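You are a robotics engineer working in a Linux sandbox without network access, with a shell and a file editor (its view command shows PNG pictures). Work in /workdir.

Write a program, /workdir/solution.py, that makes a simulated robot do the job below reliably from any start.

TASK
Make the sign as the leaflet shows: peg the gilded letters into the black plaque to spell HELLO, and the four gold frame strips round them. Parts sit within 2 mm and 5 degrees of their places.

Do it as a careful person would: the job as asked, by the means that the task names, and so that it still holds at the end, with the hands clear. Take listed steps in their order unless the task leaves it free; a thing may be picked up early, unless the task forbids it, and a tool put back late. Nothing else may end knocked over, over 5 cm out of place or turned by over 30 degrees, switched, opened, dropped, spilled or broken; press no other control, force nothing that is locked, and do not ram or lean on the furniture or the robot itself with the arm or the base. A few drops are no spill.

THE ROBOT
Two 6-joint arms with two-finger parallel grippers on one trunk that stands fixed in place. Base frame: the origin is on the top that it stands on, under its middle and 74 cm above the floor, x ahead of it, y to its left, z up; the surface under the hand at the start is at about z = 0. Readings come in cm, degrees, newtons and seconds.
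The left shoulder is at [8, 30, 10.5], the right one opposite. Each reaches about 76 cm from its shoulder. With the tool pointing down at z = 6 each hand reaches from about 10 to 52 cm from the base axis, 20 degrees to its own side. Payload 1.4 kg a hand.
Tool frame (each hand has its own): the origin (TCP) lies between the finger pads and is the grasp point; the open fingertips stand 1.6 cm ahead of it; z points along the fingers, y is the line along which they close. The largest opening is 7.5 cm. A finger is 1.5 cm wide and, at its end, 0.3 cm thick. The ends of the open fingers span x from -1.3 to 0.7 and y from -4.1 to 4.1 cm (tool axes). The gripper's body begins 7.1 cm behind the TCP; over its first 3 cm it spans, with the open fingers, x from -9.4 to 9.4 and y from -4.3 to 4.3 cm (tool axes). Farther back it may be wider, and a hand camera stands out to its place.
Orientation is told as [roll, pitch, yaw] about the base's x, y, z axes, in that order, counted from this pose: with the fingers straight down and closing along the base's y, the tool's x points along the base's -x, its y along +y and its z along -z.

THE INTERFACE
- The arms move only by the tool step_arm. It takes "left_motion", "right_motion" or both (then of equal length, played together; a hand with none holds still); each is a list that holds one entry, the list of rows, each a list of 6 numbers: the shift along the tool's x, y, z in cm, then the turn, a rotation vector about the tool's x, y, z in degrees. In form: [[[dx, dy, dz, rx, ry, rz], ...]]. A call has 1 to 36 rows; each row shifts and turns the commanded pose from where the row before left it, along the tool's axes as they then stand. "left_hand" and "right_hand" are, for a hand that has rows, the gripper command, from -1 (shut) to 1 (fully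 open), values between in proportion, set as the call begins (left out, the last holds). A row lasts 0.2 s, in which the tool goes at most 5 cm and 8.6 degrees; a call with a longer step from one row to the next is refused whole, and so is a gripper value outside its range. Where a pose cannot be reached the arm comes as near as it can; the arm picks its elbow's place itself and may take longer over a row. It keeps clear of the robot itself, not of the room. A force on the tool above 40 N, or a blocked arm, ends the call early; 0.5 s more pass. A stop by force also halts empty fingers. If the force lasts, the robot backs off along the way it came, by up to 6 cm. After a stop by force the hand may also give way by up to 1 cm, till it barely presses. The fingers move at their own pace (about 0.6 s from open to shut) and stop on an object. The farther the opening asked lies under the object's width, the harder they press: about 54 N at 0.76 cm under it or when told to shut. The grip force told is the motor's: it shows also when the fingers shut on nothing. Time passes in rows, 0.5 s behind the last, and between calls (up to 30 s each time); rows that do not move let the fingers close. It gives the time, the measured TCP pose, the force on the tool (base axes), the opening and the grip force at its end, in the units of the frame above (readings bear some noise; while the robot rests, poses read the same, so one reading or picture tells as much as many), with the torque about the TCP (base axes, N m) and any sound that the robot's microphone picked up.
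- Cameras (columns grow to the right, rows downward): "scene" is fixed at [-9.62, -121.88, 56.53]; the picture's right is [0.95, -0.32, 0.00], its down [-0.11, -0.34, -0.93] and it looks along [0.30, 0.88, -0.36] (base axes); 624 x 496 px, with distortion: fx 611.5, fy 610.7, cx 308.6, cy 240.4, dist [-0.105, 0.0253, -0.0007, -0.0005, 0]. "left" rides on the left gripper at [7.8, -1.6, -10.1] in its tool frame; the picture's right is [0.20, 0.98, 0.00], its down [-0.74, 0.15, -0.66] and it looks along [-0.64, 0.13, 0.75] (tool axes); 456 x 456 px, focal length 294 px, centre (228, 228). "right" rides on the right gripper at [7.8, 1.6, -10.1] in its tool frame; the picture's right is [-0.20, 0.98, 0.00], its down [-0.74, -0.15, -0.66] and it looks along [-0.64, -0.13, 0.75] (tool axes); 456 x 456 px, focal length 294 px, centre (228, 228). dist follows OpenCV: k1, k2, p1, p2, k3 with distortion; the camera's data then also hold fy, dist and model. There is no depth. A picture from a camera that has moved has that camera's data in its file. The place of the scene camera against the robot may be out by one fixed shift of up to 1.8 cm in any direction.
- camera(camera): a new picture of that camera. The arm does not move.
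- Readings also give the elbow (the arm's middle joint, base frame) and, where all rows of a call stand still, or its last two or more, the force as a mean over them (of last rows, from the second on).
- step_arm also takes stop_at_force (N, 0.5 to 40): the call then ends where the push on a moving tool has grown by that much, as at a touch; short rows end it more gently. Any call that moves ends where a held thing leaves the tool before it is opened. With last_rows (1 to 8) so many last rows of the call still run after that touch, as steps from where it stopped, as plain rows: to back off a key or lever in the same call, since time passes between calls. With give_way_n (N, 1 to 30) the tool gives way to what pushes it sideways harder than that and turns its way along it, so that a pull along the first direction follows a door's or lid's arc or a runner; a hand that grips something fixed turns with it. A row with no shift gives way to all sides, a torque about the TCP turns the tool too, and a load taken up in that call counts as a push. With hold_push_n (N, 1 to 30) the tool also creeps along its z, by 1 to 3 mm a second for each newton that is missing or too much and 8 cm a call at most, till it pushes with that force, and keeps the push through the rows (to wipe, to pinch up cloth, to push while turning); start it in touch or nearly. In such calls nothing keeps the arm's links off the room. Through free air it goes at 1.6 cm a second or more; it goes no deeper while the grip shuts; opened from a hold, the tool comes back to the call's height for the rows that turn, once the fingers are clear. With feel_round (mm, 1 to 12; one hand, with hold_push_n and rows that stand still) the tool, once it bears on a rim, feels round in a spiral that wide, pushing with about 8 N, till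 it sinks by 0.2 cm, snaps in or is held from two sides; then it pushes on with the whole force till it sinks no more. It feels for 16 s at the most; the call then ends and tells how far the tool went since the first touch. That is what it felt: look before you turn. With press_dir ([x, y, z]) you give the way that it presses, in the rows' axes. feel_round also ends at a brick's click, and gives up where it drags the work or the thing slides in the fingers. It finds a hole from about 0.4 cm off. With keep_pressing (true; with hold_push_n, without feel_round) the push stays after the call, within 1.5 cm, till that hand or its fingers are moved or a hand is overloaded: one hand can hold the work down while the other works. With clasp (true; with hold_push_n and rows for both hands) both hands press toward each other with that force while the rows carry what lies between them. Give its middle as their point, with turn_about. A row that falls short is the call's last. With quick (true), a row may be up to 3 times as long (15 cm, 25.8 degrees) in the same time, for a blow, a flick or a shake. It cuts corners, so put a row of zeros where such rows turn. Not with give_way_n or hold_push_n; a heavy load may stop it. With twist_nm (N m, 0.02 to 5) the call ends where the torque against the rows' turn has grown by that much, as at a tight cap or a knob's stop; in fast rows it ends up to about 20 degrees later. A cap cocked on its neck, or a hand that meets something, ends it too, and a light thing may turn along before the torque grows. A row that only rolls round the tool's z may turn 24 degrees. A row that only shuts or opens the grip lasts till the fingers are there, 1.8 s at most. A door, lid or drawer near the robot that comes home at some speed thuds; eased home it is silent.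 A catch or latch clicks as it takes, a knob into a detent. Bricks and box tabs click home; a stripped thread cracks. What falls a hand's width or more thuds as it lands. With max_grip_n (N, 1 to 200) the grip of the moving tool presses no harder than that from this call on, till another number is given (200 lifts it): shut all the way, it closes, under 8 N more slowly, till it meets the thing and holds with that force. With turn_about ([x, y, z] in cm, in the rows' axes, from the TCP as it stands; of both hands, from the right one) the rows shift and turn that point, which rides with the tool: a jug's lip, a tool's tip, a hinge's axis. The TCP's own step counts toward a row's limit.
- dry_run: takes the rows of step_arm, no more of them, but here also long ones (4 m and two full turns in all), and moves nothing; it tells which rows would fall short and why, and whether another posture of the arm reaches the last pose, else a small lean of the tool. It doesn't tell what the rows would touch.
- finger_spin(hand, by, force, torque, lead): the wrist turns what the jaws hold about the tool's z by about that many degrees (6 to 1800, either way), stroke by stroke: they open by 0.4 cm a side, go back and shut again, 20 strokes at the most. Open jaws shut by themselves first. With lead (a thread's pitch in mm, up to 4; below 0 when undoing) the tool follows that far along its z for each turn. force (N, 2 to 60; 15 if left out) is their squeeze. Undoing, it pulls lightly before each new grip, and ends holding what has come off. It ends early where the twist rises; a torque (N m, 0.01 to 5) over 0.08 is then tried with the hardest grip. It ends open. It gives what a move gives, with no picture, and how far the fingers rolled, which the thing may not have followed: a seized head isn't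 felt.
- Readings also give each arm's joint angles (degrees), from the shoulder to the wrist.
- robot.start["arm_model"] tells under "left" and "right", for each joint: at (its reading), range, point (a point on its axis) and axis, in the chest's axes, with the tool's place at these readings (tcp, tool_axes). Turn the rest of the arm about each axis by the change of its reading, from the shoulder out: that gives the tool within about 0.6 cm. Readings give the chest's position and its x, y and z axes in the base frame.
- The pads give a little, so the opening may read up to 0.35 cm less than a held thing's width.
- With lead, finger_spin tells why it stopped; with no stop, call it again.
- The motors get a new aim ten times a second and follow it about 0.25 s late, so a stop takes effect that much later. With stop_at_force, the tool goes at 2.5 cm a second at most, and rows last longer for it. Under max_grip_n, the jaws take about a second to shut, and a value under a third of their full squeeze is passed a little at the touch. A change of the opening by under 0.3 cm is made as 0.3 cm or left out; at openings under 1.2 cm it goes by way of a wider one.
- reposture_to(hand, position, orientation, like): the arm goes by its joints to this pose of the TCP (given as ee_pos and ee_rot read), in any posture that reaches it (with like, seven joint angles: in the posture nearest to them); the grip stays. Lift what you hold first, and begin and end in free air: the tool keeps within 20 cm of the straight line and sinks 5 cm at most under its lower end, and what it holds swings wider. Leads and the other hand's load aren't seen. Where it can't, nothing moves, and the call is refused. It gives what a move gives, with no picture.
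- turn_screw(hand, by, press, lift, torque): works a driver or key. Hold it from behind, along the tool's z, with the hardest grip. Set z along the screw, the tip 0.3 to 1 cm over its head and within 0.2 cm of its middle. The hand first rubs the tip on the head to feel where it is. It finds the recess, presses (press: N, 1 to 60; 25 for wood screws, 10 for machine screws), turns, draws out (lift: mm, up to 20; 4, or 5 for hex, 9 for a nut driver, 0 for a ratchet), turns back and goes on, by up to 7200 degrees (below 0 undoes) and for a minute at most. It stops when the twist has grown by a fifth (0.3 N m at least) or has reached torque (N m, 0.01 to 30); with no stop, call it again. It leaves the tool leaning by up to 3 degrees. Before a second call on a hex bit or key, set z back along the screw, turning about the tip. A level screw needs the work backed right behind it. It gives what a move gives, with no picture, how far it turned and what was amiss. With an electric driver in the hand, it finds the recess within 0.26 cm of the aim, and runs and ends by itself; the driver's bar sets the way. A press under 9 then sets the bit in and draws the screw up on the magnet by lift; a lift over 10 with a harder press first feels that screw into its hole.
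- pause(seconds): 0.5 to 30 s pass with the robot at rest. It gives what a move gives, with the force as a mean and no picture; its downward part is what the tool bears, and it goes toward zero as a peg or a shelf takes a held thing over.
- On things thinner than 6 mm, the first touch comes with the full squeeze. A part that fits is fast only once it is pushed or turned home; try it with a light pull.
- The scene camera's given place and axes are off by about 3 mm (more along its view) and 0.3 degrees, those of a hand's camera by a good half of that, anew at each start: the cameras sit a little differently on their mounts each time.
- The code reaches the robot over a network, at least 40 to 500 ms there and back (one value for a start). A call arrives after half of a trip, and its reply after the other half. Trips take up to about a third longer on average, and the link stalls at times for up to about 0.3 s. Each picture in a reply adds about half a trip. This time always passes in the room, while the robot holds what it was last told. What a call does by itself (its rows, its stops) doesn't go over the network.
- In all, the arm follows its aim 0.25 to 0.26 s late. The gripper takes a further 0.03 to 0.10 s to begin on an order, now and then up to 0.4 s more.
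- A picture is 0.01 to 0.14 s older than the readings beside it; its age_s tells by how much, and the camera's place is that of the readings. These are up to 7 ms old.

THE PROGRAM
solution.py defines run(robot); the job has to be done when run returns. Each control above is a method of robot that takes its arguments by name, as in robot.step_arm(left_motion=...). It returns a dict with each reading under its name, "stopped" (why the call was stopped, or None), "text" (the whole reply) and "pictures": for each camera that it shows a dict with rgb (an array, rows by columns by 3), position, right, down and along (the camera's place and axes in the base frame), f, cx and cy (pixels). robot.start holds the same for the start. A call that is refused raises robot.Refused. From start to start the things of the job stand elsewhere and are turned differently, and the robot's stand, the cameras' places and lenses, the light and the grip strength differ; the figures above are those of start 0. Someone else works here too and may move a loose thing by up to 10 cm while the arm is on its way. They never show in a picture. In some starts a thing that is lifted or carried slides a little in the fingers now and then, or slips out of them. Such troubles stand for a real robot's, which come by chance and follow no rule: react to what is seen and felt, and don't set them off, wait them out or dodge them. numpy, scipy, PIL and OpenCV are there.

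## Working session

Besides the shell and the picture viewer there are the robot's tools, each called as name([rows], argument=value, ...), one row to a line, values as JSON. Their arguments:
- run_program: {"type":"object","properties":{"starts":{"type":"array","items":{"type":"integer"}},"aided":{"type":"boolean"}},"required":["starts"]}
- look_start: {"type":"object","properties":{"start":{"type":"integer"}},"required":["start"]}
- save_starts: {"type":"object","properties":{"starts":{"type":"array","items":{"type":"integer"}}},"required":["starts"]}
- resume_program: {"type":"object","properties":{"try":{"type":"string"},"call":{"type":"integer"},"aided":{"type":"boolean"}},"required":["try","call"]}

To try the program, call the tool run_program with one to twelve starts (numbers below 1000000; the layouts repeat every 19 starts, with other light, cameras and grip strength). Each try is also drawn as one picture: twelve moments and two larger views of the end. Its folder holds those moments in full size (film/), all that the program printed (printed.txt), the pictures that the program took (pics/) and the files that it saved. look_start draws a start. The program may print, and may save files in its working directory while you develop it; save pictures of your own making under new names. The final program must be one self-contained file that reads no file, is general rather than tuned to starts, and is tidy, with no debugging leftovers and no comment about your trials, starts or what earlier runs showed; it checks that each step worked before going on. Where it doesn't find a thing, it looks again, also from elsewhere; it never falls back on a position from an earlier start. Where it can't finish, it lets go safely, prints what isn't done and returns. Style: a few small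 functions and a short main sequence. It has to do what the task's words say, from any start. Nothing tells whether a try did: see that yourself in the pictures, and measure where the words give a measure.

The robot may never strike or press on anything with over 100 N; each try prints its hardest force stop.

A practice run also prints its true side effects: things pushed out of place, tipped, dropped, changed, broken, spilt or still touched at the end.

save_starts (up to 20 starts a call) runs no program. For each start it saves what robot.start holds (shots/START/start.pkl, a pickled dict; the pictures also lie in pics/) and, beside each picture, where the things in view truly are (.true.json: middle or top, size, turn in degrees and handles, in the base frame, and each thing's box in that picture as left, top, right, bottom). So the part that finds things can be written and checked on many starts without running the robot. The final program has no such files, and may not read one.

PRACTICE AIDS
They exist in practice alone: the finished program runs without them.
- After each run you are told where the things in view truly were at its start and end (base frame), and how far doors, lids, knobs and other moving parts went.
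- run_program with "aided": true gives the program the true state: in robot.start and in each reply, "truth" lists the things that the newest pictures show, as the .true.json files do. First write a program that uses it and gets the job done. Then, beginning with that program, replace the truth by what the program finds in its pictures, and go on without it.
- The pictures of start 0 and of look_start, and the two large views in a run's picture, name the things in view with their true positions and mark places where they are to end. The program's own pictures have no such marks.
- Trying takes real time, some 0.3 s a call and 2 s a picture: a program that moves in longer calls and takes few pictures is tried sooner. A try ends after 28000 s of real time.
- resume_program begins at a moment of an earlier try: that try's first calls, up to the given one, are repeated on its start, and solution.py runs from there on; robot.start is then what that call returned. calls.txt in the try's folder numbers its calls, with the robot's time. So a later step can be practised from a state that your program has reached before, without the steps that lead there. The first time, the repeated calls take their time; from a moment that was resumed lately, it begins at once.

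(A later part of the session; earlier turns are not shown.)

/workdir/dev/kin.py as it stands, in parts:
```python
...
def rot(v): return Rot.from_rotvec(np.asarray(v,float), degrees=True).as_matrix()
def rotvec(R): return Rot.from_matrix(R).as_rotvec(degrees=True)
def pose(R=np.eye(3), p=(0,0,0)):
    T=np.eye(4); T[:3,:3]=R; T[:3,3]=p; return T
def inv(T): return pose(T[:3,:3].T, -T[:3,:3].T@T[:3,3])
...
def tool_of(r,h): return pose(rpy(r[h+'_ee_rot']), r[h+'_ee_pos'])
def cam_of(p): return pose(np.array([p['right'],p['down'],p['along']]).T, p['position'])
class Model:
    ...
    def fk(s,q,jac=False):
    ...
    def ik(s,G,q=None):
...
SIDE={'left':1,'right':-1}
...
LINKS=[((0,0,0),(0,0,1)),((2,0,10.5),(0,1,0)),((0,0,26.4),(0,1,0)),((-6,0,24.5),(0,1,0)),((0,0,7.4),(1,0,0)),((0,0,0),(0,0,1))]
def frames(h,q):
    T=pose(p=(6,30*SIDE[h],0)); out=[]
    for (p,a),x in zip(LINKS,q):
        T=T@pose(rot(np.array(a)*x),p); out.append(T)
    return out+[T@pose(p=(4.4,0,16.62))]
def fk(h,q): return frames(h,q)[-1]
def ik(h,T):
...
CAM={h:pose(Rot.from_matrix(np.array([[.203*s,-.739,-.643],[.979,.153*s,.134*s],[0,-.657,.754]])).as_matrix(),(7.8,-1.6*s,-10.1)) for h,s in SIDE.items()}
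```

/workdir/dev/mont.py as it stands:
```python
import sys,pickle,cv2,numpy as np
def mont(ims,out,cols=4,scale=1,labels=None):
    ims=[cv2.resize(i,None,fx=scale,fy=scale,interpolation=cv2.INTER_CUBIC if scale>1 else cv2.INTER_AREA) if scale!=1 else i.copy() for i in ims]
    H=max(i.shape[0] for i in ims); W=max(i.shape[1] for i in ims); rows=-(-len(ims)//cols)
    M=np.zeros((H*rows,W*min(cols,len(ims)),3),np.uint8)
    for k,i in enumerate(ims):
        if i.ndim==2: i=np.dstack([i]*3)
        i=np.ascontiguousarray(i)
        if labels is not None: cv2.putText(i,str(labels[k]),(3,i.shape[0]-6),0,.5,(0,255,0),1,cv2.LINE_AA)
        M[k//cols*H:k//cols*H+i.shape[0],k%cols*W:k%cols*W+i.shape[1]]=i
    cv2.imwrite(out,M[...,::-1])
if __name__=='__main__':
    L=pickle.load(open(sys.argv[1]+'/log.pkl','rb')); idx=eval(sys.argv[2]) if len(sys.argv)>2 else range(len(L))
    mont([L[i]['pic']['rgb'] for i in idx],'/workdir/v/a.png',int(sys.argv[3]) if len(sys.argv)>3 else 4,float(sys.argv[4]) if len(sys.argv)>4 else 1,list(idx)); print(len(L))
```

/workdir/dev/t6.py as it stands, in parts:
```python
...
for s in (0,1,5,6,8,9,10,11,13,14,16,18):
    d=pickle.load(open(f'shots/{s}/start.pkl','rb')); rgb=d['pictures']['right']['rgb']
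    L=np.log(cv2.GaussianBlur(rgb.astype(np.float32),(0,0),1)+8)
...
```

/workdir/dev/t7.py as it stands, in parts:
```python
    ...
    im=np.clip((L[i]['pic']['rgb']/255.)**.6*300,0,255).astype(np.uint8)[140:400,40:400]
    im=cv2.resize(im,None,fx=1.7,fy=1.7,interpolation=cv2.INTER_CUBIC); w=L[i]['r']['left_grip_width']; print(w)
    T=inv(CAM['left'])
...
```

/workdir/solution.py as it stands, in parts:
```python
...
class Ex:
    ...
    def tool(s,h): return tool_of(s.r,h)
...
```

```bash
cd /workdir
cat > dev/t8.py <<'E'
import pickle,sys,cv2; sys.path.insert(0,'dev')
from kin import *
from scipy.optimize import least_squares
np.set_printoptions(precision=2,suppress=True,linewidth=150)
def holes(rgb):
    g=cv2.GaussianBlur(rgb.astype(np.float32).mean(2),(0,0),.7)
    bg=cv2.medianBlur(rgb.mean(2).astype(np.uint8),21).astype(np.float32)
    d=1-(g+3)/(bg+3)
    n,lab,st,c=cv2.connectedComponentsWithStats(((d>.25)&(bg<90)).astype(np.uint8))
    return np.array([c[i] for i in range(1,n) if 6<st[i,4]<250 and max(st[i,2:4])<2.5*min(st[i,2:4]) and st[i,1]>0 and c[i][1]<300])
M=np.array([[4.8*k+a,b,0] for k in range(-2,3) for a,b in((-1.25,1.95),(1.25,-1.95))]+[[a*12,b*5,0] for a in(-1,1) for b in(-1,1)]+[[a*14.4,b*2.2,0] for a in(-1,1) for b in(-1,1)])
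def proj(T,X,c=227.5):
    Y=X@T[:3,:3].T+T[:3,3]; return Y[:,:2]/Y[:,2:]*294.1+c
def upd(T,x): return T@pose(rot(x[3:]),x[:3])
for s in (9,12,16):
  L=pickle.load(open(f'runs/007_start{s}/log.pkl','rb')); P=pose(rot((0,0,-90)),L[0]['P']); out=[]
  for l in L:
    if l['tag']!='plaque': continue
    H=holes(l['pic']['rgb']); T=inv(cam_of(l['pic']))@P; best=(0,)
    C=inv(T); d=np.c_[(H-227.5)/294.1,np.ones(len(H))]@C[:3,:3].T; X=C[:3,3]-d*C[2,3]/d[:,2:]
    for yaw in range(-8,9):
        Y=M@rot((0,0,yaw)).T
        for t in (X[:,None]-Y).reshape(-1,3):
            if np.linalg.norm(t)<3:
                sc=np.maximum(0,1-np.linalg.norm(X[:,None]-Y-t,axis=2).min(0)/.8).sum()
                if sc>best[0]: best=(sc,yaw,t)
    T=T@pose(rot((0,0,best[1])),best[2])
    for th in (8,6,4,2,1.2):
        D=np.linalg.norm(proj(T,M)[:,None]-H,axis=2); i=np.where(D.min(1)<th)[0]; j=D.argmin(1)[i]
        if len(i)<4: break
        T=upd(T,least_squares(lambda x:(proj(upd(T,x),M[i])-H[j]).ravel(),np.zeros(6),loss='soft_l1').x)
    if len(i)>8: out.append(({k:v for k,v in l.items() if k!='pic'},P@inv(T),M[i]@P[:3,:3].T+P[:3,3],H[j]))
  print(s,len(out)); pickle.dump(out,open(f'v/cal{s}.pkl','wb'))
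E
python3 dev/t8.py
cat > dev/t9.py <<'E'
import pickle,sys,cv2; sys.path.insert(0,'dev')
from kin import *
from scipy.optimize import least_squares
np.set_printoptions(precision=2,suppress=True,linewidth=170)
def grav(h,q):
    F=frames(h,q); ms=[(1,(0,0,13),1.4),(2,(-4,0,13),1.0),(3,(0,0,5),.45),(4,(0,0,3),.4),(5,(0,0,7),.6)]
    tau=np.zeros(6)
    for j in range(6):
        a=F[j][:3,:3]@LINKS[j][1]
        for k,c,m in ms:
            if k>=j: tau[j]+=a@np.cross(F[k][:3,:3]@c+F[k][:3,3]-F[j][:3,3],[0,0,-9.8*m])/100
    return tau
for s in (9,12,16):
  D=pickle.load(open(f'v/cal{s}.pkl','rb'))
  for h in SIDE:
    d=[x for x in D if x[0]['cam']==h]; Q=[ik(h,tool_of(x[0]['r'],h)) for x in d]; G=[grav(h,q) for q in Q]; E=[np.tanh((ik(h,x[0]['cmd'][h])-q)/.15) for x,q in zip(d,Q)]
    for name,use in (('off',[]),('+grav',[0]),('+grav+back',[0,1]),('+gs',[0,2]),('+scale',[0,3]),('+base',[0,4]),('all',[0,1,2,3,4])):
        def cam(x,k):
            y=x[12:].reshape(5,6)*np.isin(range(5),use)[:,None]
            q=Q[k]+x[:6]+y[0]*G[k]+y[1]*E[k]+y[2]*np.tanh(G[k]/.1)+y[3]*(Q[k]-[0,20,80,60,0,0])/60
            return pose(rot(y[4,3:]),y[4,:3])@fk(h,q)@CAM[h]@pose(rot(x[9:12]),x[6:9])
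        def res(x):
            o=[]
            for k,(l,C,X,H) in enumerate(d):
                Ek=inv(cam(x,k))@C; P=np.array([0,-10,24]); o.append(np.r_[(Ek[:3,:3]@P+Ek[:3,3]-P)/.05,rotvec(Ek[:3,:3])/.2])
            return np.r_[np.ravel(o),x[:6]/3,x[6:9]/.2,x[9:12]/.2,x[12:]/.5]
        o=least_squares(res,np.zeros(42),loss='soft_l1',max_nfev=15); x=o.x; r=o.fun[:6*len(d)].reshape(-1,6)*np.repeat([.05,.2],3)
        print(s,h[0],name.ljust(10),'rms',np.sqrt((r**2).mean(0)),x[:12] if name=='+grav' else '', x[12:].reshape(5,6)[use[-1]] if use and name!='all' else '')
E
time python3 dev/t9.py
```

```text
9 49
12 40
16 48
9 l off        rms [0.12 0.08 0.12 0.55 0.33 0.3 ]  
9 l +grav      rms [0.1  0.07 0.1  0.53 0.3  0.29] [-1.13 -1.72  1.12 -2.02 -0.05  3.   -0.14  0.23 -0.01 -0.03  0.05  0.09] [-0.    0.12 -0.04  0.55  1.54  0.  ]
9 l +grav+back rms [0.09 0.08 0.09 0.59 0.41 0.31]  [-0.05 -0.   -0.02 -0.04 -0.18 -0.13]
9 l +gs        rms [0.09 0.06 0.11 0.5  0.3  0.3 ]  [-0.   -0.39  0.04  0.15  0.37  0.  ]
9 l +scale     rms [0.1  0.06 0.09 0.47 0.3  0.3 ]  [ 0.87 -0.    0.06  0.1  -0.29 -0.19]
9 l +base      rms [0.06 0.05 0.04 0.11 0.15 0.17]  [-0.79 -0.16 -0.36  0.51 -0.26  0.27]
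9 l all        rms [0.05 0.04 0.04 0.09 0.11 0.07]  
9 r off        rms [0.07 0.07 0.05 0.16 0.22 0.16]  
9 r +grav      rms [0.05 0.06 0.04 0.13 0.2  0.15] [ 0.78  0.15 -0.93  0.32  3.05  1.43  0.11 -0.01  0.22 -0.35 -0.12 -0.12] [0.   0.   0.15 0.35 0.34 0.  ]
9 r +grav+back rms [0.05 0.05 0.03 0.13 0.17 0.16]  [-0.09 -0.07 -0.05 -0.04 -0.01 -0.05]
9 r +gs        rms [0.05 0.06 0.05 0.14 0.17 0.14]  [-0.    0.   -0.03  0.14  0.15  0.  ]
9 r +scale     rms [0.06 0.08 0.04 0.12 0.17 0.19]  [-0.17 -0.08 -0.01  0.11 -0.07 -0.09]
9 r +base      rms [0.04 0.05 0.03 0.11 0.12 0.11]  [ 0.2   0.14 -0.26 -0.07 -0.75  0.13]
9 r all        rms [0.03 0.06 0.03 0.11 0.1  0.1 ]  
12 l off        rms [0.16 0.21 0.13 0.13 0.24 0.19]  
12 l +grav      rms [0.09 0.12 0.08 0.26 0.33 0.31] [ 0.23  4.13 -1.08  3.85 -3.22  1.85  0.06 -0.45  0.03 -0.03 -0.29 -0.38] [-0.   -0.21 -0.39  1.24 -1.27  0.  ]
12 l +grav+back rms [0.09 0.18 0.09 0.26 0.61 0.61]  [-0.22 -0.25 -0.09 -0.04  0.18  0.21]
12 l +gs        rms [0.08 0.12 0.07 0.23 0.33 0.29]  [ 0.    1.76 -0.29  0.05 -0.21  0.  ]
12 l +scale     rms [0.06 0.11 0.11 0.24 0.66 0.28]  [-0.87 -1.01  0.3   0.34  0.65 -0.03]
12 l +base      rms [0.05 0.04 0.04 0.1  0.1  0.12]  [ 1.29 -0.14 -0.87  0.38 -0.47 -0.25]
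12 l all        rms [0.02 0.02 0.03 0.11 0.07 0.08]  
12 r off        rms [0.12 0.12 0.08 0.32 0.25 0.23]  
12 r +grav      rms [0.1  0.08 0.06 0.29 0.3  0.24] [-1.27  1.56 -2.15  2.61 -1.03 -3.15  0.21 -0.2  -0.05  0.31 -0.16 -0.29] [-0.   -0.07  0.18  0.37 -0.18  0.  ]
12 r +grav+back rms [0.09 0.07 0.06 0.28 0.29 0.24]  [-0.07 -0.08  0.01 -0.04  0.04 -0.02]
12 r +gs        rms [0.09 0.08 0.06 0.28 0.3  0.22]  [-0.    0.04 -0.05  0.2   0.08  0.  ]
12 r +scale     rms [0.09 0.07 0.06 0.26 0.34 0.23]  [-0.46  0.19 -0.18 -0.22 -0.11 -0.06]
12 r +base      rms [0.05 0.06 0.04 0.15 0.16 0.16]  [ 1.11 -0.17 -0.47 -0.22 -0.64  0.22]
12 r all        rms [0.05 0.05 0.03 0.14 0.15 0.14]  
16 l off        rms [0.09 0.12 0.08 0.27 0.24 0.17]  
16 l +grav      rms [0.07 0.08 0.03 0.22 0.21 0.15] [ 0.04  0.07 -3.    0.46 -1.37  0.39 -0.19 -0.23  0.44 -0.04  0.03  0.07] [0.   0.04 0.53 0.34 0.07 0.  ]
16 l +grav+back rms [0.07 0.07 0.03 0.2  0.2  0.16]  [-0.05  0.01 -0.05 -0.02 -0.02 -0.03]
16 l +gs        rms [0.06 0.07 0.03 0.2  0.21 0.15]  [ 0.    0.   -0.06  0.15  0.2   0.  ]
16 l +scale     rms [0.07 0.08 0.03 0.21 0.2  0.14]  [ 0.11 -0.15 -0.13  0.04  0.15 -0.01]
16 l +base      rms [0.06 0.04 0.03 0.09 0.12 0.1 ]  [ 0.26 -0.07 -0.25  0.21 -0.88 -0.13]
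16 l all        rms [0.05 0.03 0.02 0.07 0.1  0.08]  
16 r off        rms [0.14 0.2  0.11 0.25 0.18 0.19]  
16 r +grav      rms [0.09 0.12 0.05 0.27 0.31 0.19] [-1.09  2.47 -2.88  2.45  1.16 -1.    0.12 -0.41  0.29  0.27 -0.13 -0.17] [-0.   -0.15  0.23  0.42 -0.52  0.  ]
16 r +grav+back rms [0.09 0.11 0.06 0.27 0.29 0.16]  [-0.08  0.02  0.08 -0.07 -0.03 -0.03]
16 r +gs        rms [0.09 0.12 0.04 0.27 0.32 0.19]  [-0.    0.05 -0.06  0.11  0.15  0.  ]
16 r +scale     rms [0.09 0.09 0.06 0.25 0.31 0.19]  [-0.37  0.14  0.36 -0.11  0.01 -0.01]
16 r +base      rms [0.06 0.06 0.04 0.14 0.13 0.14]  [ 1.13  0.31 -0.44 -0.22 -0.66  0.28]
16 r all        rms [0.05 0.05 0.02 0.13 0.12 0.13]  
real	1m48.435s
user	2m36.251s
sys	0m0.172s
```

```bash
cd /workdir
cat > dev/t10.py <<'E'
import pickle,sys,cv2,glob; sys.path.insert(0,'dev')
from kin import *
from mont import mont
from scipy.optimize import least_squares
np.set_printoptions(precision=2,suppress=True,linewidth=170)
def pr(h,X,d=np.zeros(3)):
    Y=(np.array(X)-CAM[h][:3,3]-d)@CAM[h][:3,:3]; return Y[...,:2]/Y[...,2:]*294.1+227.5
def tip(g,p):
    u,v=np.round(p).astype(int); P=cv2.resize(g[v-16:v+24,u-18:u+18],None,fx=4,fy=4,interpolation=cv2.INTER_CUBIC)
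    lo,hi=np.percentile(P,5),np.median(P[:40]); n,lab=cv2.connectedComponents((P<(lo+hi)/2).astype(np.uint8))
    k=np.bincount(lab[-1],minlength=n)[1:].argmax()+1; ys,xs=np.nonzero(lab==k); top=np.sort(ys)[6]
    return np.array([xs[ys<top+16].mean()/4-.375+u-18,top/4-.375+v-16])
obs=[]
for f in sorted(glob.glob('shots/*/start.pkl')):
    d=pickle.load(open(f,'rb'))
    for h in SIDE: obs.append((f+h,h,7.5,d['pictures'][h]['rgb'].max(2).astype(np.float32)))
own=[]
for s in (9,12,16):
    for l in pickle.load(open(f'runs/007_start{s}/log.pkl','rb')):
        if l['tag']=='own':
            o=(f'{s}'+l['cam'],l['cam'],l['r'][l['cam']+'_grip_width'],l['pic']['rgb'].max(2).astype(np.float32)); own.append(o)
            if o[2]>2: obs.append(o)
keys=sorted({o[0] for o in obs})
Z=[[tip(g,pr(h,[.45,s*(w/2+.1),1.3])) for s in(-1,1)] for k,h,w,g in obs]
def res(x):
    return np.r_[np.ravel([pr(h,[[x[0],s*(w/2+x[1])+x[3]*SIDE[h],x[2]] for s in(-1,1)],x[4:].reshape(-1,3)[keys.index(k)])-z for (k,h,w,g),z in zip(obs,Z)])/.3,x[4:]/.15]
o=least_squares(res,np.r_[.45,.1,1.3,0,np.zeros(3*len(keys))],loss='soft_l1'); x=o.x; D=x[4:].reshape(-1,3)
print(x[:4].round(3).tolist(),np.median(np.abs(o.fun[:4*len(obs)]))*.3,D.std(0),np.abs(D).max(0)); print([(k,D[i]) for i,k in enumerate(keys[:6])])
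SEC=[(1.4,-.5,.45,.25),(0,-1.0,.6,.5),(-1,-1.7,.7,.8),(-3,-3.3,.9,1.7),(-5,-6,1.0,2.9),(-7,-9.4,1.0,3.3)]
ims=[]
for k,h,w,g in [own[i] for i in (0,2,4,6,8,9)]:
    im=cv2.resize(np.dstack([np.clip((g/255)**.6*300,0,255)]*3).astype(np.uint8)[140:400],None,fx=1.3,fy=1.3)
    for s in(-1,1):
        for a,b in zip(SEC,SEC[1:]):
            X=[[xx,s*(w/2+t),z] for z,x0,x1,th in(a,b) for xx in(x0,x1) for t in(0,th)]
            p=(pr(h,X,D[keys.index(k)])-[0,140]+.5)*1.3
            cv2.polylines(im,[cv2.convexHull(p.astype(np.int32))],True,(255,0,0),1)
    ims.append(im)
mont(ims,'v/a.png',3)
E
python3 dev/t10.py
```

```text
[0.669, 0.161, 1.474, -0.049] 0.09244714984232871 [0.23 0.13 0.34] [0.77 0.35 1.17]
[('12left', array([ 0.23, -0.06, -0.02])), ('12right', array([ 0.27,  0.19, -0.17])), ('16left', array([-0.14, -0.1 ,  0.25])), ('16right', array([0.17, 0.07, 0.11])), ('9left', array([-0.06, -0.08, -0.19])), ('9right', array([-0.23, -0.03,  0.  ]))]
```

View /workdir/v/a.png

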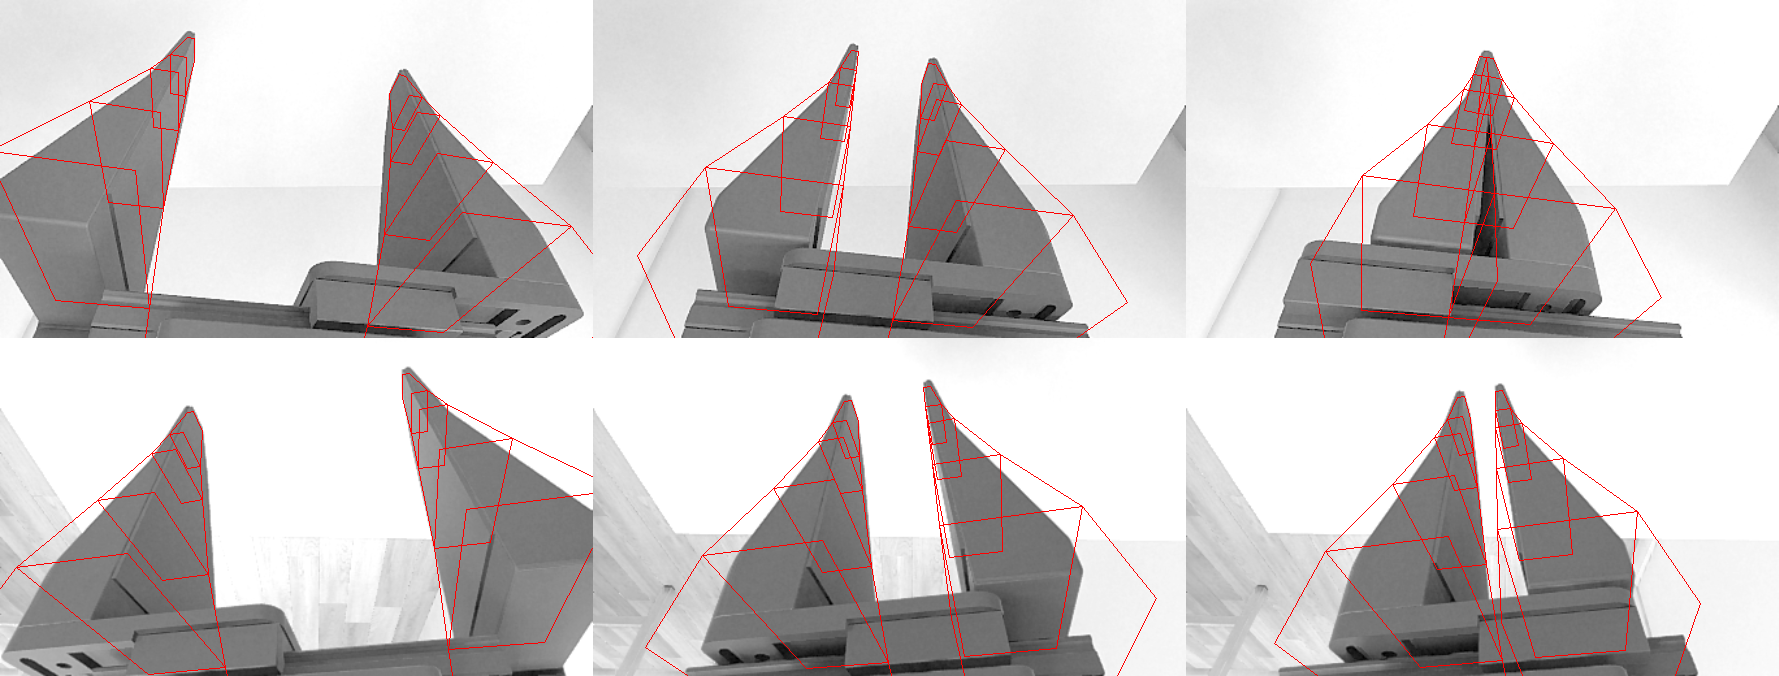

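```bash
cd /workdir; mkdir -p src
cat > src/a_geometry.py <<'E'
"""Peg the letters of HELLO and the four frame strips into the black plaque.

Both arms are first calibrated on the plaque's holes. Each loose part is then measured by fitting its
model to hand-camera pictures, picked up, passed from hand to hand where it lies the wrong way up or
out of reach of its place, pegged in and checked. Lengths are in cm and angles in degrees.
"""
import itertools

import cv2
import numpy as np
from scipy.optimize import least_squares
from scipy.spatial.transform import Rotation

# ---------------------------------------------------------------------------------------- geometry

X, Y, Z = np.eye(3)
norm = np.linalg.norm


class Setback(Exception):
    """A step did not work, so the part has to be looked at afresh."""


def rot(vector):
    vector = np.array(vector, float)
    return Rotation.from_rotvec(vector.reshape(-1, 3), degrees=True).as_matrix().reshape(vector.shape + (3,))


def rotvec(T):
    R = np.asarray(T)[..., :3, :3]
    return Rotation.from_matrix(R.reshape(-1, 3, 3)).as_rotvec(degrees=True).reshape(R.shape[:-1])


def pose(R=np.eye(3), p=(0, 0, 0)):
    T = np.zeros(np.broadcast_shapes(np.shape(R)[:-2], np.shape(p)[:-1]) + (4, 4))
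    T[..., :3, :3], T[..., :3, 3], T[..., 3, 3] = R, p, 1
    return T


def shift(p):
    return pose(p=p)


def twist(x):
    """The pose made of a shift x[:3] and a rotation vector x[3:]."""
    x = np.asarray(x, float)
    return pose(rot(x[..., 3:]), x[..., :3])


def untwist(T):
    return np.concatenate([T[..., :3, 3], rotvec(T)], -1)


def inv(T):
    R = np.swapaxes(T[..., :3, :3], -1, -2)
    return pose(R, -(R @ T[..., :3, 3:])[..., 0])


def apply(T, points):
    return np.asarray(points, float) @ np.swapaxes(T[..., :3, :3], -1, -2) + T[..., None, :3, 3]


def at(T, point):
    return T[..., :3, :3] @ np.asarray(point, float) + T[..., :3, 3]


def unit(v):
    return v / np.maximum(norm(v, axis=-1, keepdims=True), 1e-9)


def angle(a, b):
    return np.degrees(np.arccos(np.clip((unit(a) * unit(b)).sum(-1), -1, 1)))


def grid(*axes):
    return np.stack(np.meshgrid(*axes, indexing="ij"), -1).reshape(-1, len(axes)).astype(float)


def span(low, high, step):
    return np.linspace(low, high, int(np.ceil((high - low) / step - 1e-6)) + 1)


def box_distance(points, low, high):
    outside = np.maximum(np.asarray(low, points.dtype) - points, points - np.asarray(high, points.dtype))
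    x, y, z = np.moveaxis(np.maximum(outside, 0), -1, 0)
    deepest = np.maximum(np.maximum(outside[..., 0], outside[..., 1]), outside[..., 2])
    return np.sqrt(x * x + y * y + z * z) + np.minimum(deepest, 0)


def box_points(low, high, step):
    points = grid(*[span(a, b, step) for a, b in zip(low, high)])
    return points[box_distance(points, low, high) > -1e-6]


def orientations(step):
    """Rotations spread evenly, about `step` degrees apart."""
    count = int(41253 / step ** 2)
    k = np.arange(count) + 0.5
    turns = [(a, b, c) for a, b in zip(137.508 * k, np.degrees(np.arccos(1 - 2 * k / count)))
             for c in np.arange(0, 360, step)]
    return Rotation.from_euler("ZYZ", turns, degrees=True).as_matrix()


E
cat > src/b_shapes.py <<'E'
# ------------------------------------------------------------------------------------------- parts
# A part's frame lies in its underside, x along the word and z up; the plaque's lies in its top.

THICK, PEG_LENGTH, PEG_RADIUS, HOLE_RADIUS = 1.4, 0.8, 0.25, 0.3
LETTER_PEGS = [(-1.25, 1.95), (1.25, -1.95)]
HALF_TURN = pose(rot(180 * Z))


def rectangle(x0, y0, x1, y1):
    return [(x0, y0), (x1, y0), (x1, y1), (x0, y1)]


def arc(centre, radius, start, stop, count):
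    turns = np.radians(np.linspace(start, stop, count))
    return [(centre[0] + radius * np.cos(t), centre[1] + radius * np.sin(t)) for t in turns]


def circle(centre, radius):
    return arc(centre, radius, 0, 330, 12)


def prism_edges(loop, low, high, step):
    """Samples along the edges of an extruded outline: point, tangent, left and right face normal."""
    loop = np.c_[loop, np.zeros(len(loop))]
    sides = np.roll(loop, -1, 0) - loop
    normals = np.cross(unit(sides), Z)
    rows = []
    for corner, side, normal, before in zip(loop, sides, normals, np.roll(normals, 1, 0)):
        rise = (high - low) * Z
        for start, along, left, right in ((corner + high * Z, side, Z, normal), (corner + low * Z, side, normal, -Z),
                                          (corner + low * Z, rise, before, normal)):
            count = max(1, round(norm(along) / step))
            rows += [(start + along * (k + 0.5) / count, unit(along), left, right) for k in range(count)]
    return np.array(rows)


class Prism:
    """A convex outline extruded along z."""

    def __init__(self, outline, low, high):
        flat = np.c_[outline, np.zeros(len(outline))]
        normals = np.cross(unit(np.roll(flat, -1, 0) - flat), Z)
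        self.corners = np.vstack([flat + low * Z, flat + high * Z])
        self.normals = np.vstack([normals, Z, -Z])
        self.offsets = np.r_[(normals * flat).sum(1), high, -low]

    def distance(self, points):
        return (points @ self.normals.T - self.offsets).max(-1)

    def hides(self, points, eye):
        """Whether the prism stands between each point and the eye."""
        gap = self.offsets - 0.01 - points @ self.normals.T
        rate = (eye - points) @ self.normals.T
        reach = gap / np.where(np.abs(rate) < 1e-9, 1e-9, rate)
        return np.where(rate < 0, reach, 0).max(1) < np.where(rate < 0, 1, reach).min(1)


class Shape:
    """A flat part: its outlines, the same cut into convex pieces, its pegs and where to pinch it.

    A pinch is (x, y, closing axis, width); the first `firm` of them are good for pegging the part in.
    """

    def __init__(self, colour, loops, pieces, pegs, pinches=(), firm=0, symmetric=False, heights=(0, THICK)):
        self.colour, self.pinches, self.firm = colour, pinches, firm
        self.twins = [pose(), HALF_TURN] if symmetric else [pose()]
        self.pegs = np.array([(x, y, -PEG_LENGTH) for x, y in pegs])
        self.body = [Prism(piece, *heights) for piece in pieces]
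        self.dowels = [Prism(circle(peg, PEG_RADIUS), -PEG_LENGTH, 0) for peg in pegs]
        self.corners = np.vstack([prism.corners for prism in self.body + self.dowels])
        self.length = np.ptp(self.corners, axis=0).max()
        self.middle = np.mean(heights) * Z
        self.edges = np.vstack([prism_edges(loop, *heights, 0.25 if self.length < 20 else 0.4) for loop in loops]
                               + [prism_edges(circle(peg, PEG_RADIUS), -PEG_LENGTH, 0, 0.25) for peg in pegs])
        cells = grid(*[span(a + 0.1, b - 0.1, 0.3) for a, b in zip(self.corners.min(0), self.corners.max(0))])
        self.filling = cells[np.min([prism.distance(cells) for prism in self.body], 0) < 0]
        self.skin = np.vstack([self.edges[::2, 0], self.corners[::2]])


def letter_h():
    half = [(-1.8, -2.5), (-0.7, -2.5), (-0.7, -0.55), (0.7, -0.55), (0.7, -2.5), (1.8, -2.5)]
    pieces = [rectangle(-1.8, -2.5, -0.7, 2.5), rectangle(0.7, -2.5, 1.8, 2.5), rectangle(-1, -0.55, 1, 0.55)]
    pinches = [(0, 0, X, 3.6), (-1.25, 0, Y, 5), (1.25, 0, Y, 5), (0, 1.7, X, 3.6), (0, -1.7, X, 3.6),
               (1.25, 1.7, Z, THICK), (-1.25, -1.7, Z, THICK), (1.25, 0, Z, THICK), (-1.25, 0, Z, THICK)]
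    return Shape("magenta", [half + [(-x, -y) for x, y in half]], pieces, LETTER_PEGS, pinches, 3, True)


def letter_e():
    half = [(-1.8, -2.5), (1.8, -2.5), (1.8, -1.4), (-0.7, -1.4), (-0.7, -0.55), (1.2, -0.55)]
    pieces = [rectangle(-1.8, -2.5, -0.7, 2.5), rectangle(-1.8, -2.5, 1.8, -1.4), rectangle(-1.8, 1.4, 1.8, 2.5),
              rectangle(-1.8, -0.55, 1.2, 0.55)]
    pinches = [(0, 0, Y, 5), (-1.1, 0, Y, 5), (1.1, 0, Y, 5), (0, 1.95, X, 3.6), (0, -1.95, X, 3.6),
               (1.1, 1.95, Z, THICK), (-1.25, -1.8, Z, THICK), (-1.25, 0, Z, THICK)]
    return Shape("magenta", [half + [(x, -y) for x, y in half[::-1]]], pieces, LETTER_PEGS, pinches, 3)


def letter_l():
    loop = [(-1.8, -2.5), (1.8, -2.5), (1.8, -1.4), (-0.7, -1.4), (-0.7, 2.5), (-1.8, 2.5)]
    pieces = [rectangle(-1.8, -2.5, -0.7, 2.5), rectangle(-1.8, -2.5, 1.8, -1.4)]
    pinches = [(-1.25, 0.5, X, 1.1), (-1.25, 0, Y, 5), (-1.25, 1.7, X, 1.1), (1.1, -1.95, Y, 1.1),
               (0, -1.95, X, 3.6), (-1.25, -1.8, Z, THICK), (-1.25, 0, Z, THICK)]
    return Shape("magenta", [loop], pieces, LETTER_PEGS, pinches, 2)


def letter_o():
    half = arc((1, 1.7), 0.8, 0, 90, 5) + arc((-1, 1.7), 0.8, 90, 180, 5)
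    cap = half + [(-1.8, 1.4), (1.8, 1.4)]
    pieces = [cap, [(-x, -y) for x, y in cap], rectangle(-1.8, -1.7, -0.7, 1.7), rectangle(0.7, -1.7, 1.8, 1.7)]
    loops = [half + [(-x, -y) for x, y in half], rectangle(-0.7, -1.4, 0.7, 1.4)[::-1]]
    pinches = [(0, 0, Y, 5), (0, 0, X, 3.6), (0, 1.2, X, 3.6), (0, -1.2, X, 3.6),
               (0.4, 1.95, Z, THICK), (-0.4, -1.95, Z, THICK), (1.25, 0, Z, THICK), (-1.25, 0, Z, THICK)]
    return Shape("magenta", loops, pieces, LETTER_PEGS, pinches, 2, True)


def strip(half, peg, firm, other):
    """A mitred strip with its long side toward +y; it is pinched at the `firm` and `other` places."""
    loop = [(1.2 - half, -0.6), (half - 1.2, -0.6), (half, 0.6), (-half, 0.6)]
    pinches = [(x, 0, Y, 1.2) for x in firm + other]
    pinches += [(x, 0, Z, THICK) for x in firm + other if abs(abs(x) - peg) > 1.3]
    return Shape("gold", [loop], [loop], [(-peg, 0), (peg, 0)], pinches, len(firm))


SHAPES = {"H": letter_h(), "E": letter_e(), "L": letter_l(), "O": letter_o(),
          "long strip": strip(14.95, 12, [0], [-3.5, 3.5, -7, 7]),
          "short strip": strip(5.55, 2.2, [0], [-2, 2, -3.7, 3.7])}
SEATS = [(name, shift((4.8 * (k - 2), 0, 0))) for k, name in enumerate("HELLO")]
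SEATS += [(name, pose(rot(turn * Z)) @ shift(out * Y))
          for name, out, turns in (("long strip", 5, (0, 180)), ("short strip", 14.4, (90, 270))) for turn in turns]
HOLES = np.vstack([apply(seat, SHAPES[name].pegs) * (1, 1, 0) for name, seat in SEATS])
PLAQUE = Shape("black", [rectangle(-15, -5.6, 15, 5.6)], [rectangle(-15, -5.6, 15, 5.6)], [], heights=(-1.3, 0))
PLAQUE_TOP = 2.4


E
cat > src/c_arm.py <<'E'
# -------------------------------------------------------------------------------------------- arms
# Joints: base yaw, shoulder, elbow, wrist pitch, wrist yaw and roll. A side is 1 (left) or -1 (right).

LINKS = [((0, 0, 0), Z), ((2, 0, 10.5), Y), ((0, 0, 26.4), Y), ((-6, 0, 24.5), Y), ((0, 0, 7.4), X), ((0, 0, 0), Z)]
TCP = np.array([4.4, 0, 16.62])
LIMITS = np.array([[-125, 125], [-70, 110], [22, 170], [-88, 88], [-88, 88], [-118, 118]], float)
WEIGHTS = [(1, (0, 0, 13), 14), (2, (-4, 0, 13), 10), (3, (0, 0, 5), 4.5), (4, (0, 0, 3), 4), (5, (0, 0, 7), 6)]
FINGERS_DOWN = np.diag([-1.0, 1, -1])
OPEN = 7.5
# Sections of a finger along the tool's z: z, back x, front x and thickness.
FINGER = np.array([(-7, -9.4, 1, 3.2), (-5, -6, 1, 2.8), (-3, -3.3, 0.9, 1.6), (-1, -1.7, 0.75, 0.8),
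                   (0, -1.1, 0.7, 0.55), (1.5, -0.55, 0.6, 0.3)])
FINGERTIP = np.array([0.67, 0.16, 1.47])


def link_frames(side, q):
    """The frames of the six links and of the tool."""
    q = np.asarray(q, float)
    frames = [shift((6, 30 * side, 0))]
    for k, (origin, axis) in enumerate(LINKS):
        frames.append(frames[-1] @ pose(rot(q[..., k, None] * axis), origin))
    return frames[1:] + [frames[-1] @ shift(TCP)]


def solve_joints(side, T):
    """The elbow-up joint angles for tool poses; out of reach they break the elbow's limit."""
    R = T[..., :3, :3]
    x, y, z = np.moveaxis(at(T, -TCP) - (6, 30 * side, 10.5), -1, 0)
    yaw = np.arctan2(y, x)
    c, s = np.cos(yaw), np.sin(yaw)
    swing = np.arcsin(np.clip(s * R[..., 0, 2] - c * R[..., 1, 2], -1, 1))
    pitch = (np.arctan2(c * R[..., 0, 2] + s * R[..., 1, 2], R[..., 2, 2]) + 1) % (2 * np.pi) - 1
    out, up = np.hypot(x, y) - 2 - 7.4 * np.sin(pitch), z - 7.4 * np.cos(pitch)
    upper, fore = 26.4, np.hypot(6, 24.5)
    bend = np.arccos(np.clip((out ** 2 + up ** 2 - upper ** 2 - fore ** 2) / (2 * upper * fore), -1, 1))
    shoulder = np.arctan2(out, up) - np.arctan2(fore * np.sin(bend), upper + fore * np.cos(bend))
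    elbow = bend + np.arctan2(6, 24.5)
    across = np.stack([c * np.cos(pitch), s * np.cos(pitch), -np.sin(pitch)], -1)
    roll = np.arctan2(-(across * R[..., 1]).sum(-1), (across * R[..., 0]).sum(-1))
    return np.degrees(np.stack([yaw, shoulder, elbow, pitch - shoulder - elbow, swing, roll], -1))


def joint_margin(q):
    return np.minimum(q - LIMITS[:, 0], LIMITS[:, 1] - q).min(-1)


def joint_loads(q):
    """Roughly the torque that the arm's weight puts on each joint, in N m."""
    frames = link_frames(1, q)
    return np.stack([sum(np.cross(at(frames[k], centre) - frames[j][..., :3, 3], -weight * Z / 100)
                         * (frames[j][..., :3, :3] @ axis) for k, centre, weight in WEIGHTS if k >= j).sum(-1)
                     for j, (_, axis) in enumerate(LINKS)], -1)


def hand_boxes(side):
    """The rail, the wrist, the camera's stalk and the camera, in the tool's frame."""
    y = -1.8 * side
    return [((-9.6, -5.2, -10.5), (1, 5.2, -6.8)), ((-9.4, -3.2, -21), (-1.2, 3.2, -10)),
            ((-2, y - 0.8, -12.6), (8, y + 1.6, -10.4)), ((6.8, y - 1.8, -13.4), (11, y + 1.8, -9.4))]


def finger_section(z):
    return [np.interp(z, FINGER[:, 0], column) for column in FINGER.T[1:]]


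def finger_points(width):
    rows = []
    for z in (1.5, 1, 0.5, 0, -0.6, -1.3, -2, -3, -4, -5, -6, -7):
        back, front, thick = finger_section(z)
        rows += [(x, sign * (width / 2 + t), z) for x in span(back, front, max(0.6, -z / 2))
                 for t in (0, thick) for sign in (-1, 1)]
    return np.array(rows)


def hand_points(side, width):
    return np.vstack([finger_points(width)] + [box_points(*box, 3.5) for box in hand_boxes(side)])


def finger_distance(points, width):
    x, y, z = np.moveaxis(points, -1, 0)
    back, front, thick = finger_section(z)
    out = np.abs(y) - width / 2
    gaps = np.array([np.maximum(0.8 * (back - x), x - front), np.maximum(-out, 0.9 * (out - thick)),
                     np.maximum(z - 1.5, -7 - z)])
    return norm(np.maximum(gaps, 0), axis=0) + np.minimum(gaps.max(0), 0)


def body_distance(points, side):
    return np.min([box_distance(points, *box) for box in hand_boxes(side)], 0)


def arm_balls(side, q):
    """Balls round the links behind the hand: their centres, and their radii."""
    frames = link_frames(side, q)
    balls = [(0, (0, 0, 3), 5.5), (1, (0, 0, 0), 5.5), (1, (0, 0, 7), 4), (1, (0, 0, 13), 4), (1, (0, 0, 19), 4),
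             (2, (0, 0, 0), 5.5), (2, (-5, 0, 5), 4.5), (2, (-6, 0, 11), 3.5), (2, (-6, 0, 17), 3.5),
             (3, (0, 0, 0), 4.5), (3, (-6.5, 0, 6.5), 4.6), (4, (0, 0, 0), 4)]
    return np.stack([at(frames[k], centre) for k, centre, _ in balls], -2), np.array([r for _, _, r in balls])


E
cat > src/d_vision.py <<'E'
# ------------------------------------------------------------------------------------------ vision


def ramp(value, low, high):
    return np.clip((value - low) / (high - low), 0, 1).astype(np.float32)


def colour_ratios(rgb):
    """log(red / green) and log(green / blue) of each pixel."""
    return -np.diff(np.log(cv2.GaussianBlur(rgb.astype(np.float32), (0, 0), 0.8) + 8), axis=2)


def white_point(rgb):
    """The colour ratios of the grey table and walls."""
    ratios = colour_ratios(rgb)
    grey = (np.abs(ratios) < (0.17, 0.27)).all(2) & (rgb[..., 1] > 70) & (rgb.max(2) < 250)
    return np.median(ratios[grey], 0)


def lookup(image, pixels):
    """The image's values at an array of pixel positions."""
    where = pixels.reshape(-1, pixels.shape[-2], 2).astype(np.float32)
    values = cv2.remap(image, where, None, cv2.INTER_LINEAR, borderMode=cv2.BORDER_REPLICATE)
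    return values.reshape(pixels.shape[:-1] + image.shape[2:])


class View:
    """A hand-camera picture, with where its camera stood and what each pixel looks like."""

    def __init__(self, picture, camera, tool, width, white):
        self.rgb, self.camera, self.tool = picture["rgb"], camera, tool
        self.focal, self.centre = picture["f"], np.array([picture["cx"], picture["cy"]]) - 0.5
        self.image = self.rgb.astype(np.float32)
        red, yellow = np.moveaxis(colour_ratios(self.rgb) - white, 2, 0)
        gilt = yellow - 1.5 * red
        self.maps = {"magenta": ramp(red - yellow, 0.25, 0.75) * ramp(red, 0.1, 0.2),
                     "gold": ramp(gilt, 0.12, 0.3) * ramp(yellow, 0.25, 0.4),
                     "peg": ramp(red, 0.1, 0.2) * ramp(-gilt, -0.04, 0.04) * ramp(yellow - red, -0.45, -0.2),
                     "black": ramp(-red, -0.12, -0.04) * ramp(-self.image[..., 1], -115, -85)}
        self.free = np.zeros(self.rgb.shape[:2], np.float32)
        self.free[3:335, 3:-3] = 1
        self.cover_fingers(tool, width)

    def project(self, points):
        local = (np.asarray(points, float) - self.camera[:3, 3]) @ self.camera[:3, :3]
        return local[..., :2] / np.maximum(local[..., 2:], 0.5) * self.focal + self.centre

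    def rays(self, pixels):
        flat = (np.asarray(pixels, float) - self.centre) / self.focal
        return unit(np.concatenate([flat, np.ones_like(flat[..., :1])], -1)) @ self.camera[:3, :3].T

    def on_level(self, pixels, height):
        """Where the pixels' rays meet a level plane."""
        rays = self.rays(pixels)
        return self.camera[:3, 3] + rays * (height - self.camera[2, 3]) / np.minimum(rays[..., 2:], -0.05)

    def paint(self, image, hulls, value, margin=0):
        """Fills the outline of each convex set of points."""
        for hull in hulls:
            if (hull - self.camera[:3, 3]).dot(self.camera[:3, 2]).min() > 0.5:
                outline = cv2.convexHull(np.round(self.project(hull) * 16).astype(np.int32))
                cv2.fillConvexPoly(image, outline, value, cv2.LINE_8, 4)
                if margin:
                    cv2.polylines(image, [outline], True, value, 2 * margin, cv2.LINE_8, 4)
        return image

    def cover_fingers(self, tool, width, margin=3):
        hulls = [[(x, sign * (width / 2 + t), z) for z, back, front, thick in FINGER[k:k + 2]
                  for x in (back, front) for t in (0, thick)] for k in range(len(FINGER) - 1) for sign in (-1, 1)]
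        self.paint(self.free, apply(tool, hulls), 0, margin)

    def cover(self, shape, T, margin=3):
        self.paint(self.free, [apply(T, prism.corners) for prism in shape.body + shape.dowels], 0, margin)

    def blobs(self, colour, least):
        """The pixels of each patch of that colour."""
        count, labels, stats, _ = cv2.connectedComponentsWithStats((self.maps[colour] * self.free > 0.5).astype("u1"))
        return [np.argwhere(labels == k)[:, ::-1] for k in range(1, count) if stats[k, 4] >= least]


def visible_edges(shape, T, view):
    """Edge samples in sight: place, pixel, pixel normal, and the step in the part's colour across them."""
    point, tangent, left, right = np.moveaxis(shape.edges, 1, 0)
    eye = at(inv(T), view.camera[:3, 3])
    sight = unit(eye - point)
    facing = np.stack([(left * sight).sum(1), (right * sight).sum(1)], 1)
    creased = (left * right).sum(1) < 0.8
    keep = (facing.max(1) > 0) & (creased | (facing.min(1) < 0)) & (np.abs((tangent * sight).sum(1)) < 0.97)
    for prism in shape.body + shape.dowels:
        keep &= ~prism.hides(point, eye)
    place = apply(T, point)
    pixel = view.project(place)
    keep &= lookup(view.free, pixel) > 0.99
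    along = unit(view.project(apply(T, point + 0.01 * tangent)) - pixel)
    step = np.diff(ramp(facing, 0.05, 0.3), axis=1)[:, 0] * (point[:, 2] > -1e-6)
    return place[keep], pixel[keep], (along[:, ::-1] * (-1, 1))[keep], step[keep]


def edge_offsets(view, colour, pixel, normal, step, spread):
    """How far off along its normal each edge shows, and how clearly.

    A wide spread searches the part's colour map, a narrow one the picture itself.
    """
    offsets = np.arange(-np.ceil(2.5 * spread) - 1.5, np.ceil(2.5 * spread) + 2, 1.0 if spread > 2 else 0.5)
    line = pixel[:, None] + offsets[:, None] * normal[:, None]
    beside = (normal[:, ::-1] * (-1, 1))[:, None]
    if spread > 2:
        strength = np.maximum(np.gradient(lookup(view.maps[colour], line), axis=1) * step[:, None], 0) * 3
    else:
        profile = np.mean([lookup(view.image, line + k * beside) for k in (-1.5, 0, 1.5)], 0)
        change = norm(profile[:, 3:] - profile[:, :-3], axis=2)
        strength = np.maximum(change - 3, 0) / (25 + 0.25 * profile.mean((1, 2))[:, None])
        offsets, line = offsets[1:-2] + 0.25, line[:, 1:-2]
    strength = strength * lookup(view.free, line)
    padded = np.pad(strength, ((0, 0), (1, 1)), constant_values=np.inf)
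    peaks = (strength > padded[:, :-2]) & (strength >= padded[:, 2:])
    merit = np.where(peaks, np.tanh(strength), 0) * np.exp(-0.5 * (offsets / spread) ** 2)
    rows, best = np.arange(len(pixel)), np.clip(merit.argmax(1), 1, len(offsets) - 2)
    before, top, after = (strength[rows, best + k] for k in (-1, 0, 1))
    fraction = np.clip(0.5 * (after - before) / np.maximum(2 * top - before - after, 1e-6), -0.5, 0.5)
    return offsets[best] + fraction * (offsets[1] - offsets[0]), merit.max(1)


def fit_pose(shape, T, views, spreads=(8, 6, 4, 3, 2, 1.5, 1.2, 1, 1), frame=None, slack=(3, 3, 3, 40, 40, 40)):
    """Moves a model onto its edges in the views; returns the pose and how well the edges show.

    `slack` is how far the pose may be expected to be off, along and about the axes of `frame`.
    """
    frame = shift(at(T, shape.middle)) if frame is None else frame
    start, total, clarity = T, np.zeros(6), 0.0
    for spread in spreads:
        matrix = np.diag(1 / np.square(np.array(slack, float)))
        vector, merits = -matrix @ total, [np.zeros(1)]
        for view in views:
            place, pixel, normal, step = visible_edges(shape, T, view)
            if len(place) < 6:
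                continue
            offset, merit = edge_offsets(view, shape.colour, pixel, normal, step, spread)
            moved = apply(frame @ twist(np.eye(6) * 1e-3) @ inv(frame), place)
            slope = np.c_[((view.project(moved) - pixel) * normal).sum(2).T * 1e3, normal]
            weighted = slope.T * merit / (0.8 * spread) ** 2
            A, b = weighted @ slope, weighted @ offset
            drift = A[:6, 6:] @ np.linalg.inv(A[6:, 6:] + np.eye(2) / (0.4 if len(views) > 1 else 1e-3) ** 2)
            matrix, vector = matrix + A[:6, :6] - drift @ A[6:, :6], vector + b[:6] - drift @ b[6:]
            merits.append(merit)
        total = untwist(twist(np.linalg.solve(matrix, vector)) @ twist(total))
        T, clarity = frame @ twist(total) @ inv(frame) @ start, np.concatenate(merits).mean()
    return T, clarity


def colour_match(shape, T, views):
    """How well the pictures' colours bear a pose out: (pixels for minus against, share of the body that shows)."""
    score = seen = expected = 0.0
    for view in views:
        body, pegs = ([apply(T, prism.corners) for prism in prisms] for prisms in (shape.body, shape.dowels))
        layers = [(pegs, 2), (body, 1)][::1 if at(inv(T), view.camera[:3, 3])[2] > 0 else -1]
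        labels = np.zeros(view.free.shape, np.uint8)
        for hulls, label in layers:
            view.paint(labels, hulls, label)
        labels[view.free < 1] = 0
        own = view.maps[shape.colour][labels == 1]
        score += (own - 0.4).sum() + 2 * (view.maps["peg"][labels == 2] - 0.4).sum()
        seen, expected = seen + own.sum(), expected + len(own)
    return score, seen / max(expected, 150)


E
cat > dev/lib.py <<'E'
import glob,pickle,sys,time
sys.path.insert(0,'/workdir/dev')
exec(compile(''.join(open(f).read() for f in sorted(glob.glob('/workdir/src/*.py'))),'sol','exec'))
from mont import mont
np.set_printoptions(precision=2,suppress=True,linewidth=170)
def overlay(view,items,scale=3,half=55,centre=None):
    sh,T=items[0]; c=view.project(at(T,sh.middle) if centre is None else centre).round().astype(int); c=np.clip(c,half,455-half)
    im=cv2.resize(np.clip((view.rgb/255.)**.75*280,0,255).astype(np.uint8)[c[1]-half:c[1]+half,c[0]-half:c[0]+half],None,fx=scale,fy=scale,interpolation=cv2.INTER_CUBIC)
    for sh,T in items:
        for p in visible_edges(sh,T,view)[1]:
            cv2.circle(im,tuple((((p-c+half+.5)*scale-.5)*4).round().astype(int)),3,(0,255,0),-1,cv2.LINE_AA,2)
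    return im
E
cat > dev/t11.py <<'E'
exec(open('/workdir/dev/lib.py').read())
import kin
L=pickle.load(open('runs/006_start3/log.pkl','rb')); cal=pickle.load(open('v/calx3.pkl','rb'))
def view(l):
    h=l['cam']; x=cal[h]; T=kin.fk(h,kin.ik(h,kin.tool_of(l['r'],h))+x[:6])
    return View(l['pic'],T@kin.CAM[h]@twist(x[6:12]),T,7.5,white_point(L[13 if h=='left' else 5]['pic']['rgb']))
ims=[];fits=[]
for name,idx,c,yaw in (('H',range(4),(29.4,-38.3,2.2),124),('E',range(13,17),(20.3,24.5,1.1),165),('L',range(17,21),(27.8,34.6,1.1),101),('O',range(21,25),(36.3,35.6,1.1),-151),('short strip',range(8,13),(37.6,-23.9,1.7),161)):
    V=[view(L[i]) for i in idx]; sh=SHAPES[name]; t=time.time()
    best=[]
    for R in ([np.eye(3)] if len(name)==1 else [rot(90*X),rot(-90*X),rot(180*Z)@rot(90*X),rot(180*Z)@rot(-90*X)]):
        T,cl=fit_pose(sh,pose(rot(yaw*Z)@R,c)@shift(-.3*Z),V,(12,10,8,6,4,3,3,2,1.5,1.2,1,1)); best.append((colour_match(sh,T,V),cl,T))
        print(name,at(T,.3*Z),angle(T[:3,2],Z).round(1),cl.round(2),np.array(best[-1][0]),round(time.time()-t,2))
    T=max(best,key=lambda b:b[0])[2]; fits.append((name,V,T))
    for v in V[1:3]:
        T1,cl=fit_pose(sh,T,[v],(3,2,1.5,1,1,1)); ims.append(overlay(v,[(sh,T1)],3 if len(name)==1 else 1.65,60 if len(name)==1 else 109)); print('   single',untwist(inv(T)@T1),cl.round(2))
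mont(ims,'v/a.png',5)
E
python3 dev/t11.py
```

```text
H [ 29.52 -38.59   2.06] 1.2 0.42 [11667.37     0.89] 0.06
   single [ 0.01 -0.06  0.06 -1.01 -0.34  0.31] 0.58
   single [-0.1  -0.12 -0.36 -2.51  3.81  0.15] 0.51
E [20.1  24.62  0.91] 13.3 0.37 [16252.95     0.94] 0.07
   single [ 0.03 -0.04  0.12  1.04 -1.21 -0.31] 0.58
   single [ 0.11  0.12  0.14  1.31 -1.55 -1.  ] 0.58
L [27.45 34.49  0.85] 18.0 0.41 [10702.1      0.97] 0.05
   single [ 0.12  0.08  0.12  1.02  0.36 -0.13] 0.47
   single [ 0.02  0.05  0.09  0.7   0.26 -0.25] 0.54
O [36.   35.47  0.77] 1.8 0.51 [15783.85     0.93] 0.07
   single [-0.01 -0.16  0.07 -0.22 -0.35  0.05] 0.64
   single [ 0.03 -0.03  0.06 -0.24  0.16  0.24] 0.61
short strip [ 37.25 -23.82   1.27] 93.6 0.28 [10356.45     0.72] 0.06
short strip [ 37.92 -23.19   1.36] 89.6 0.3 [10464.22     0.76] 0.13
short strip [ 37.54 -23.     1.29] 92.9 0.28 [9907.95    0.72] 0.19
short strip [ 37.66 -23.96   1.39] 91.5 0.33 [12299.12     0.76] 0.26
   single [ 1.11  2.12 -0.37 -6.    0.97  3.78] 0.43
   single [ 0.84  1.5   0.37  8.24 -0.27  3.09] 0.49
```

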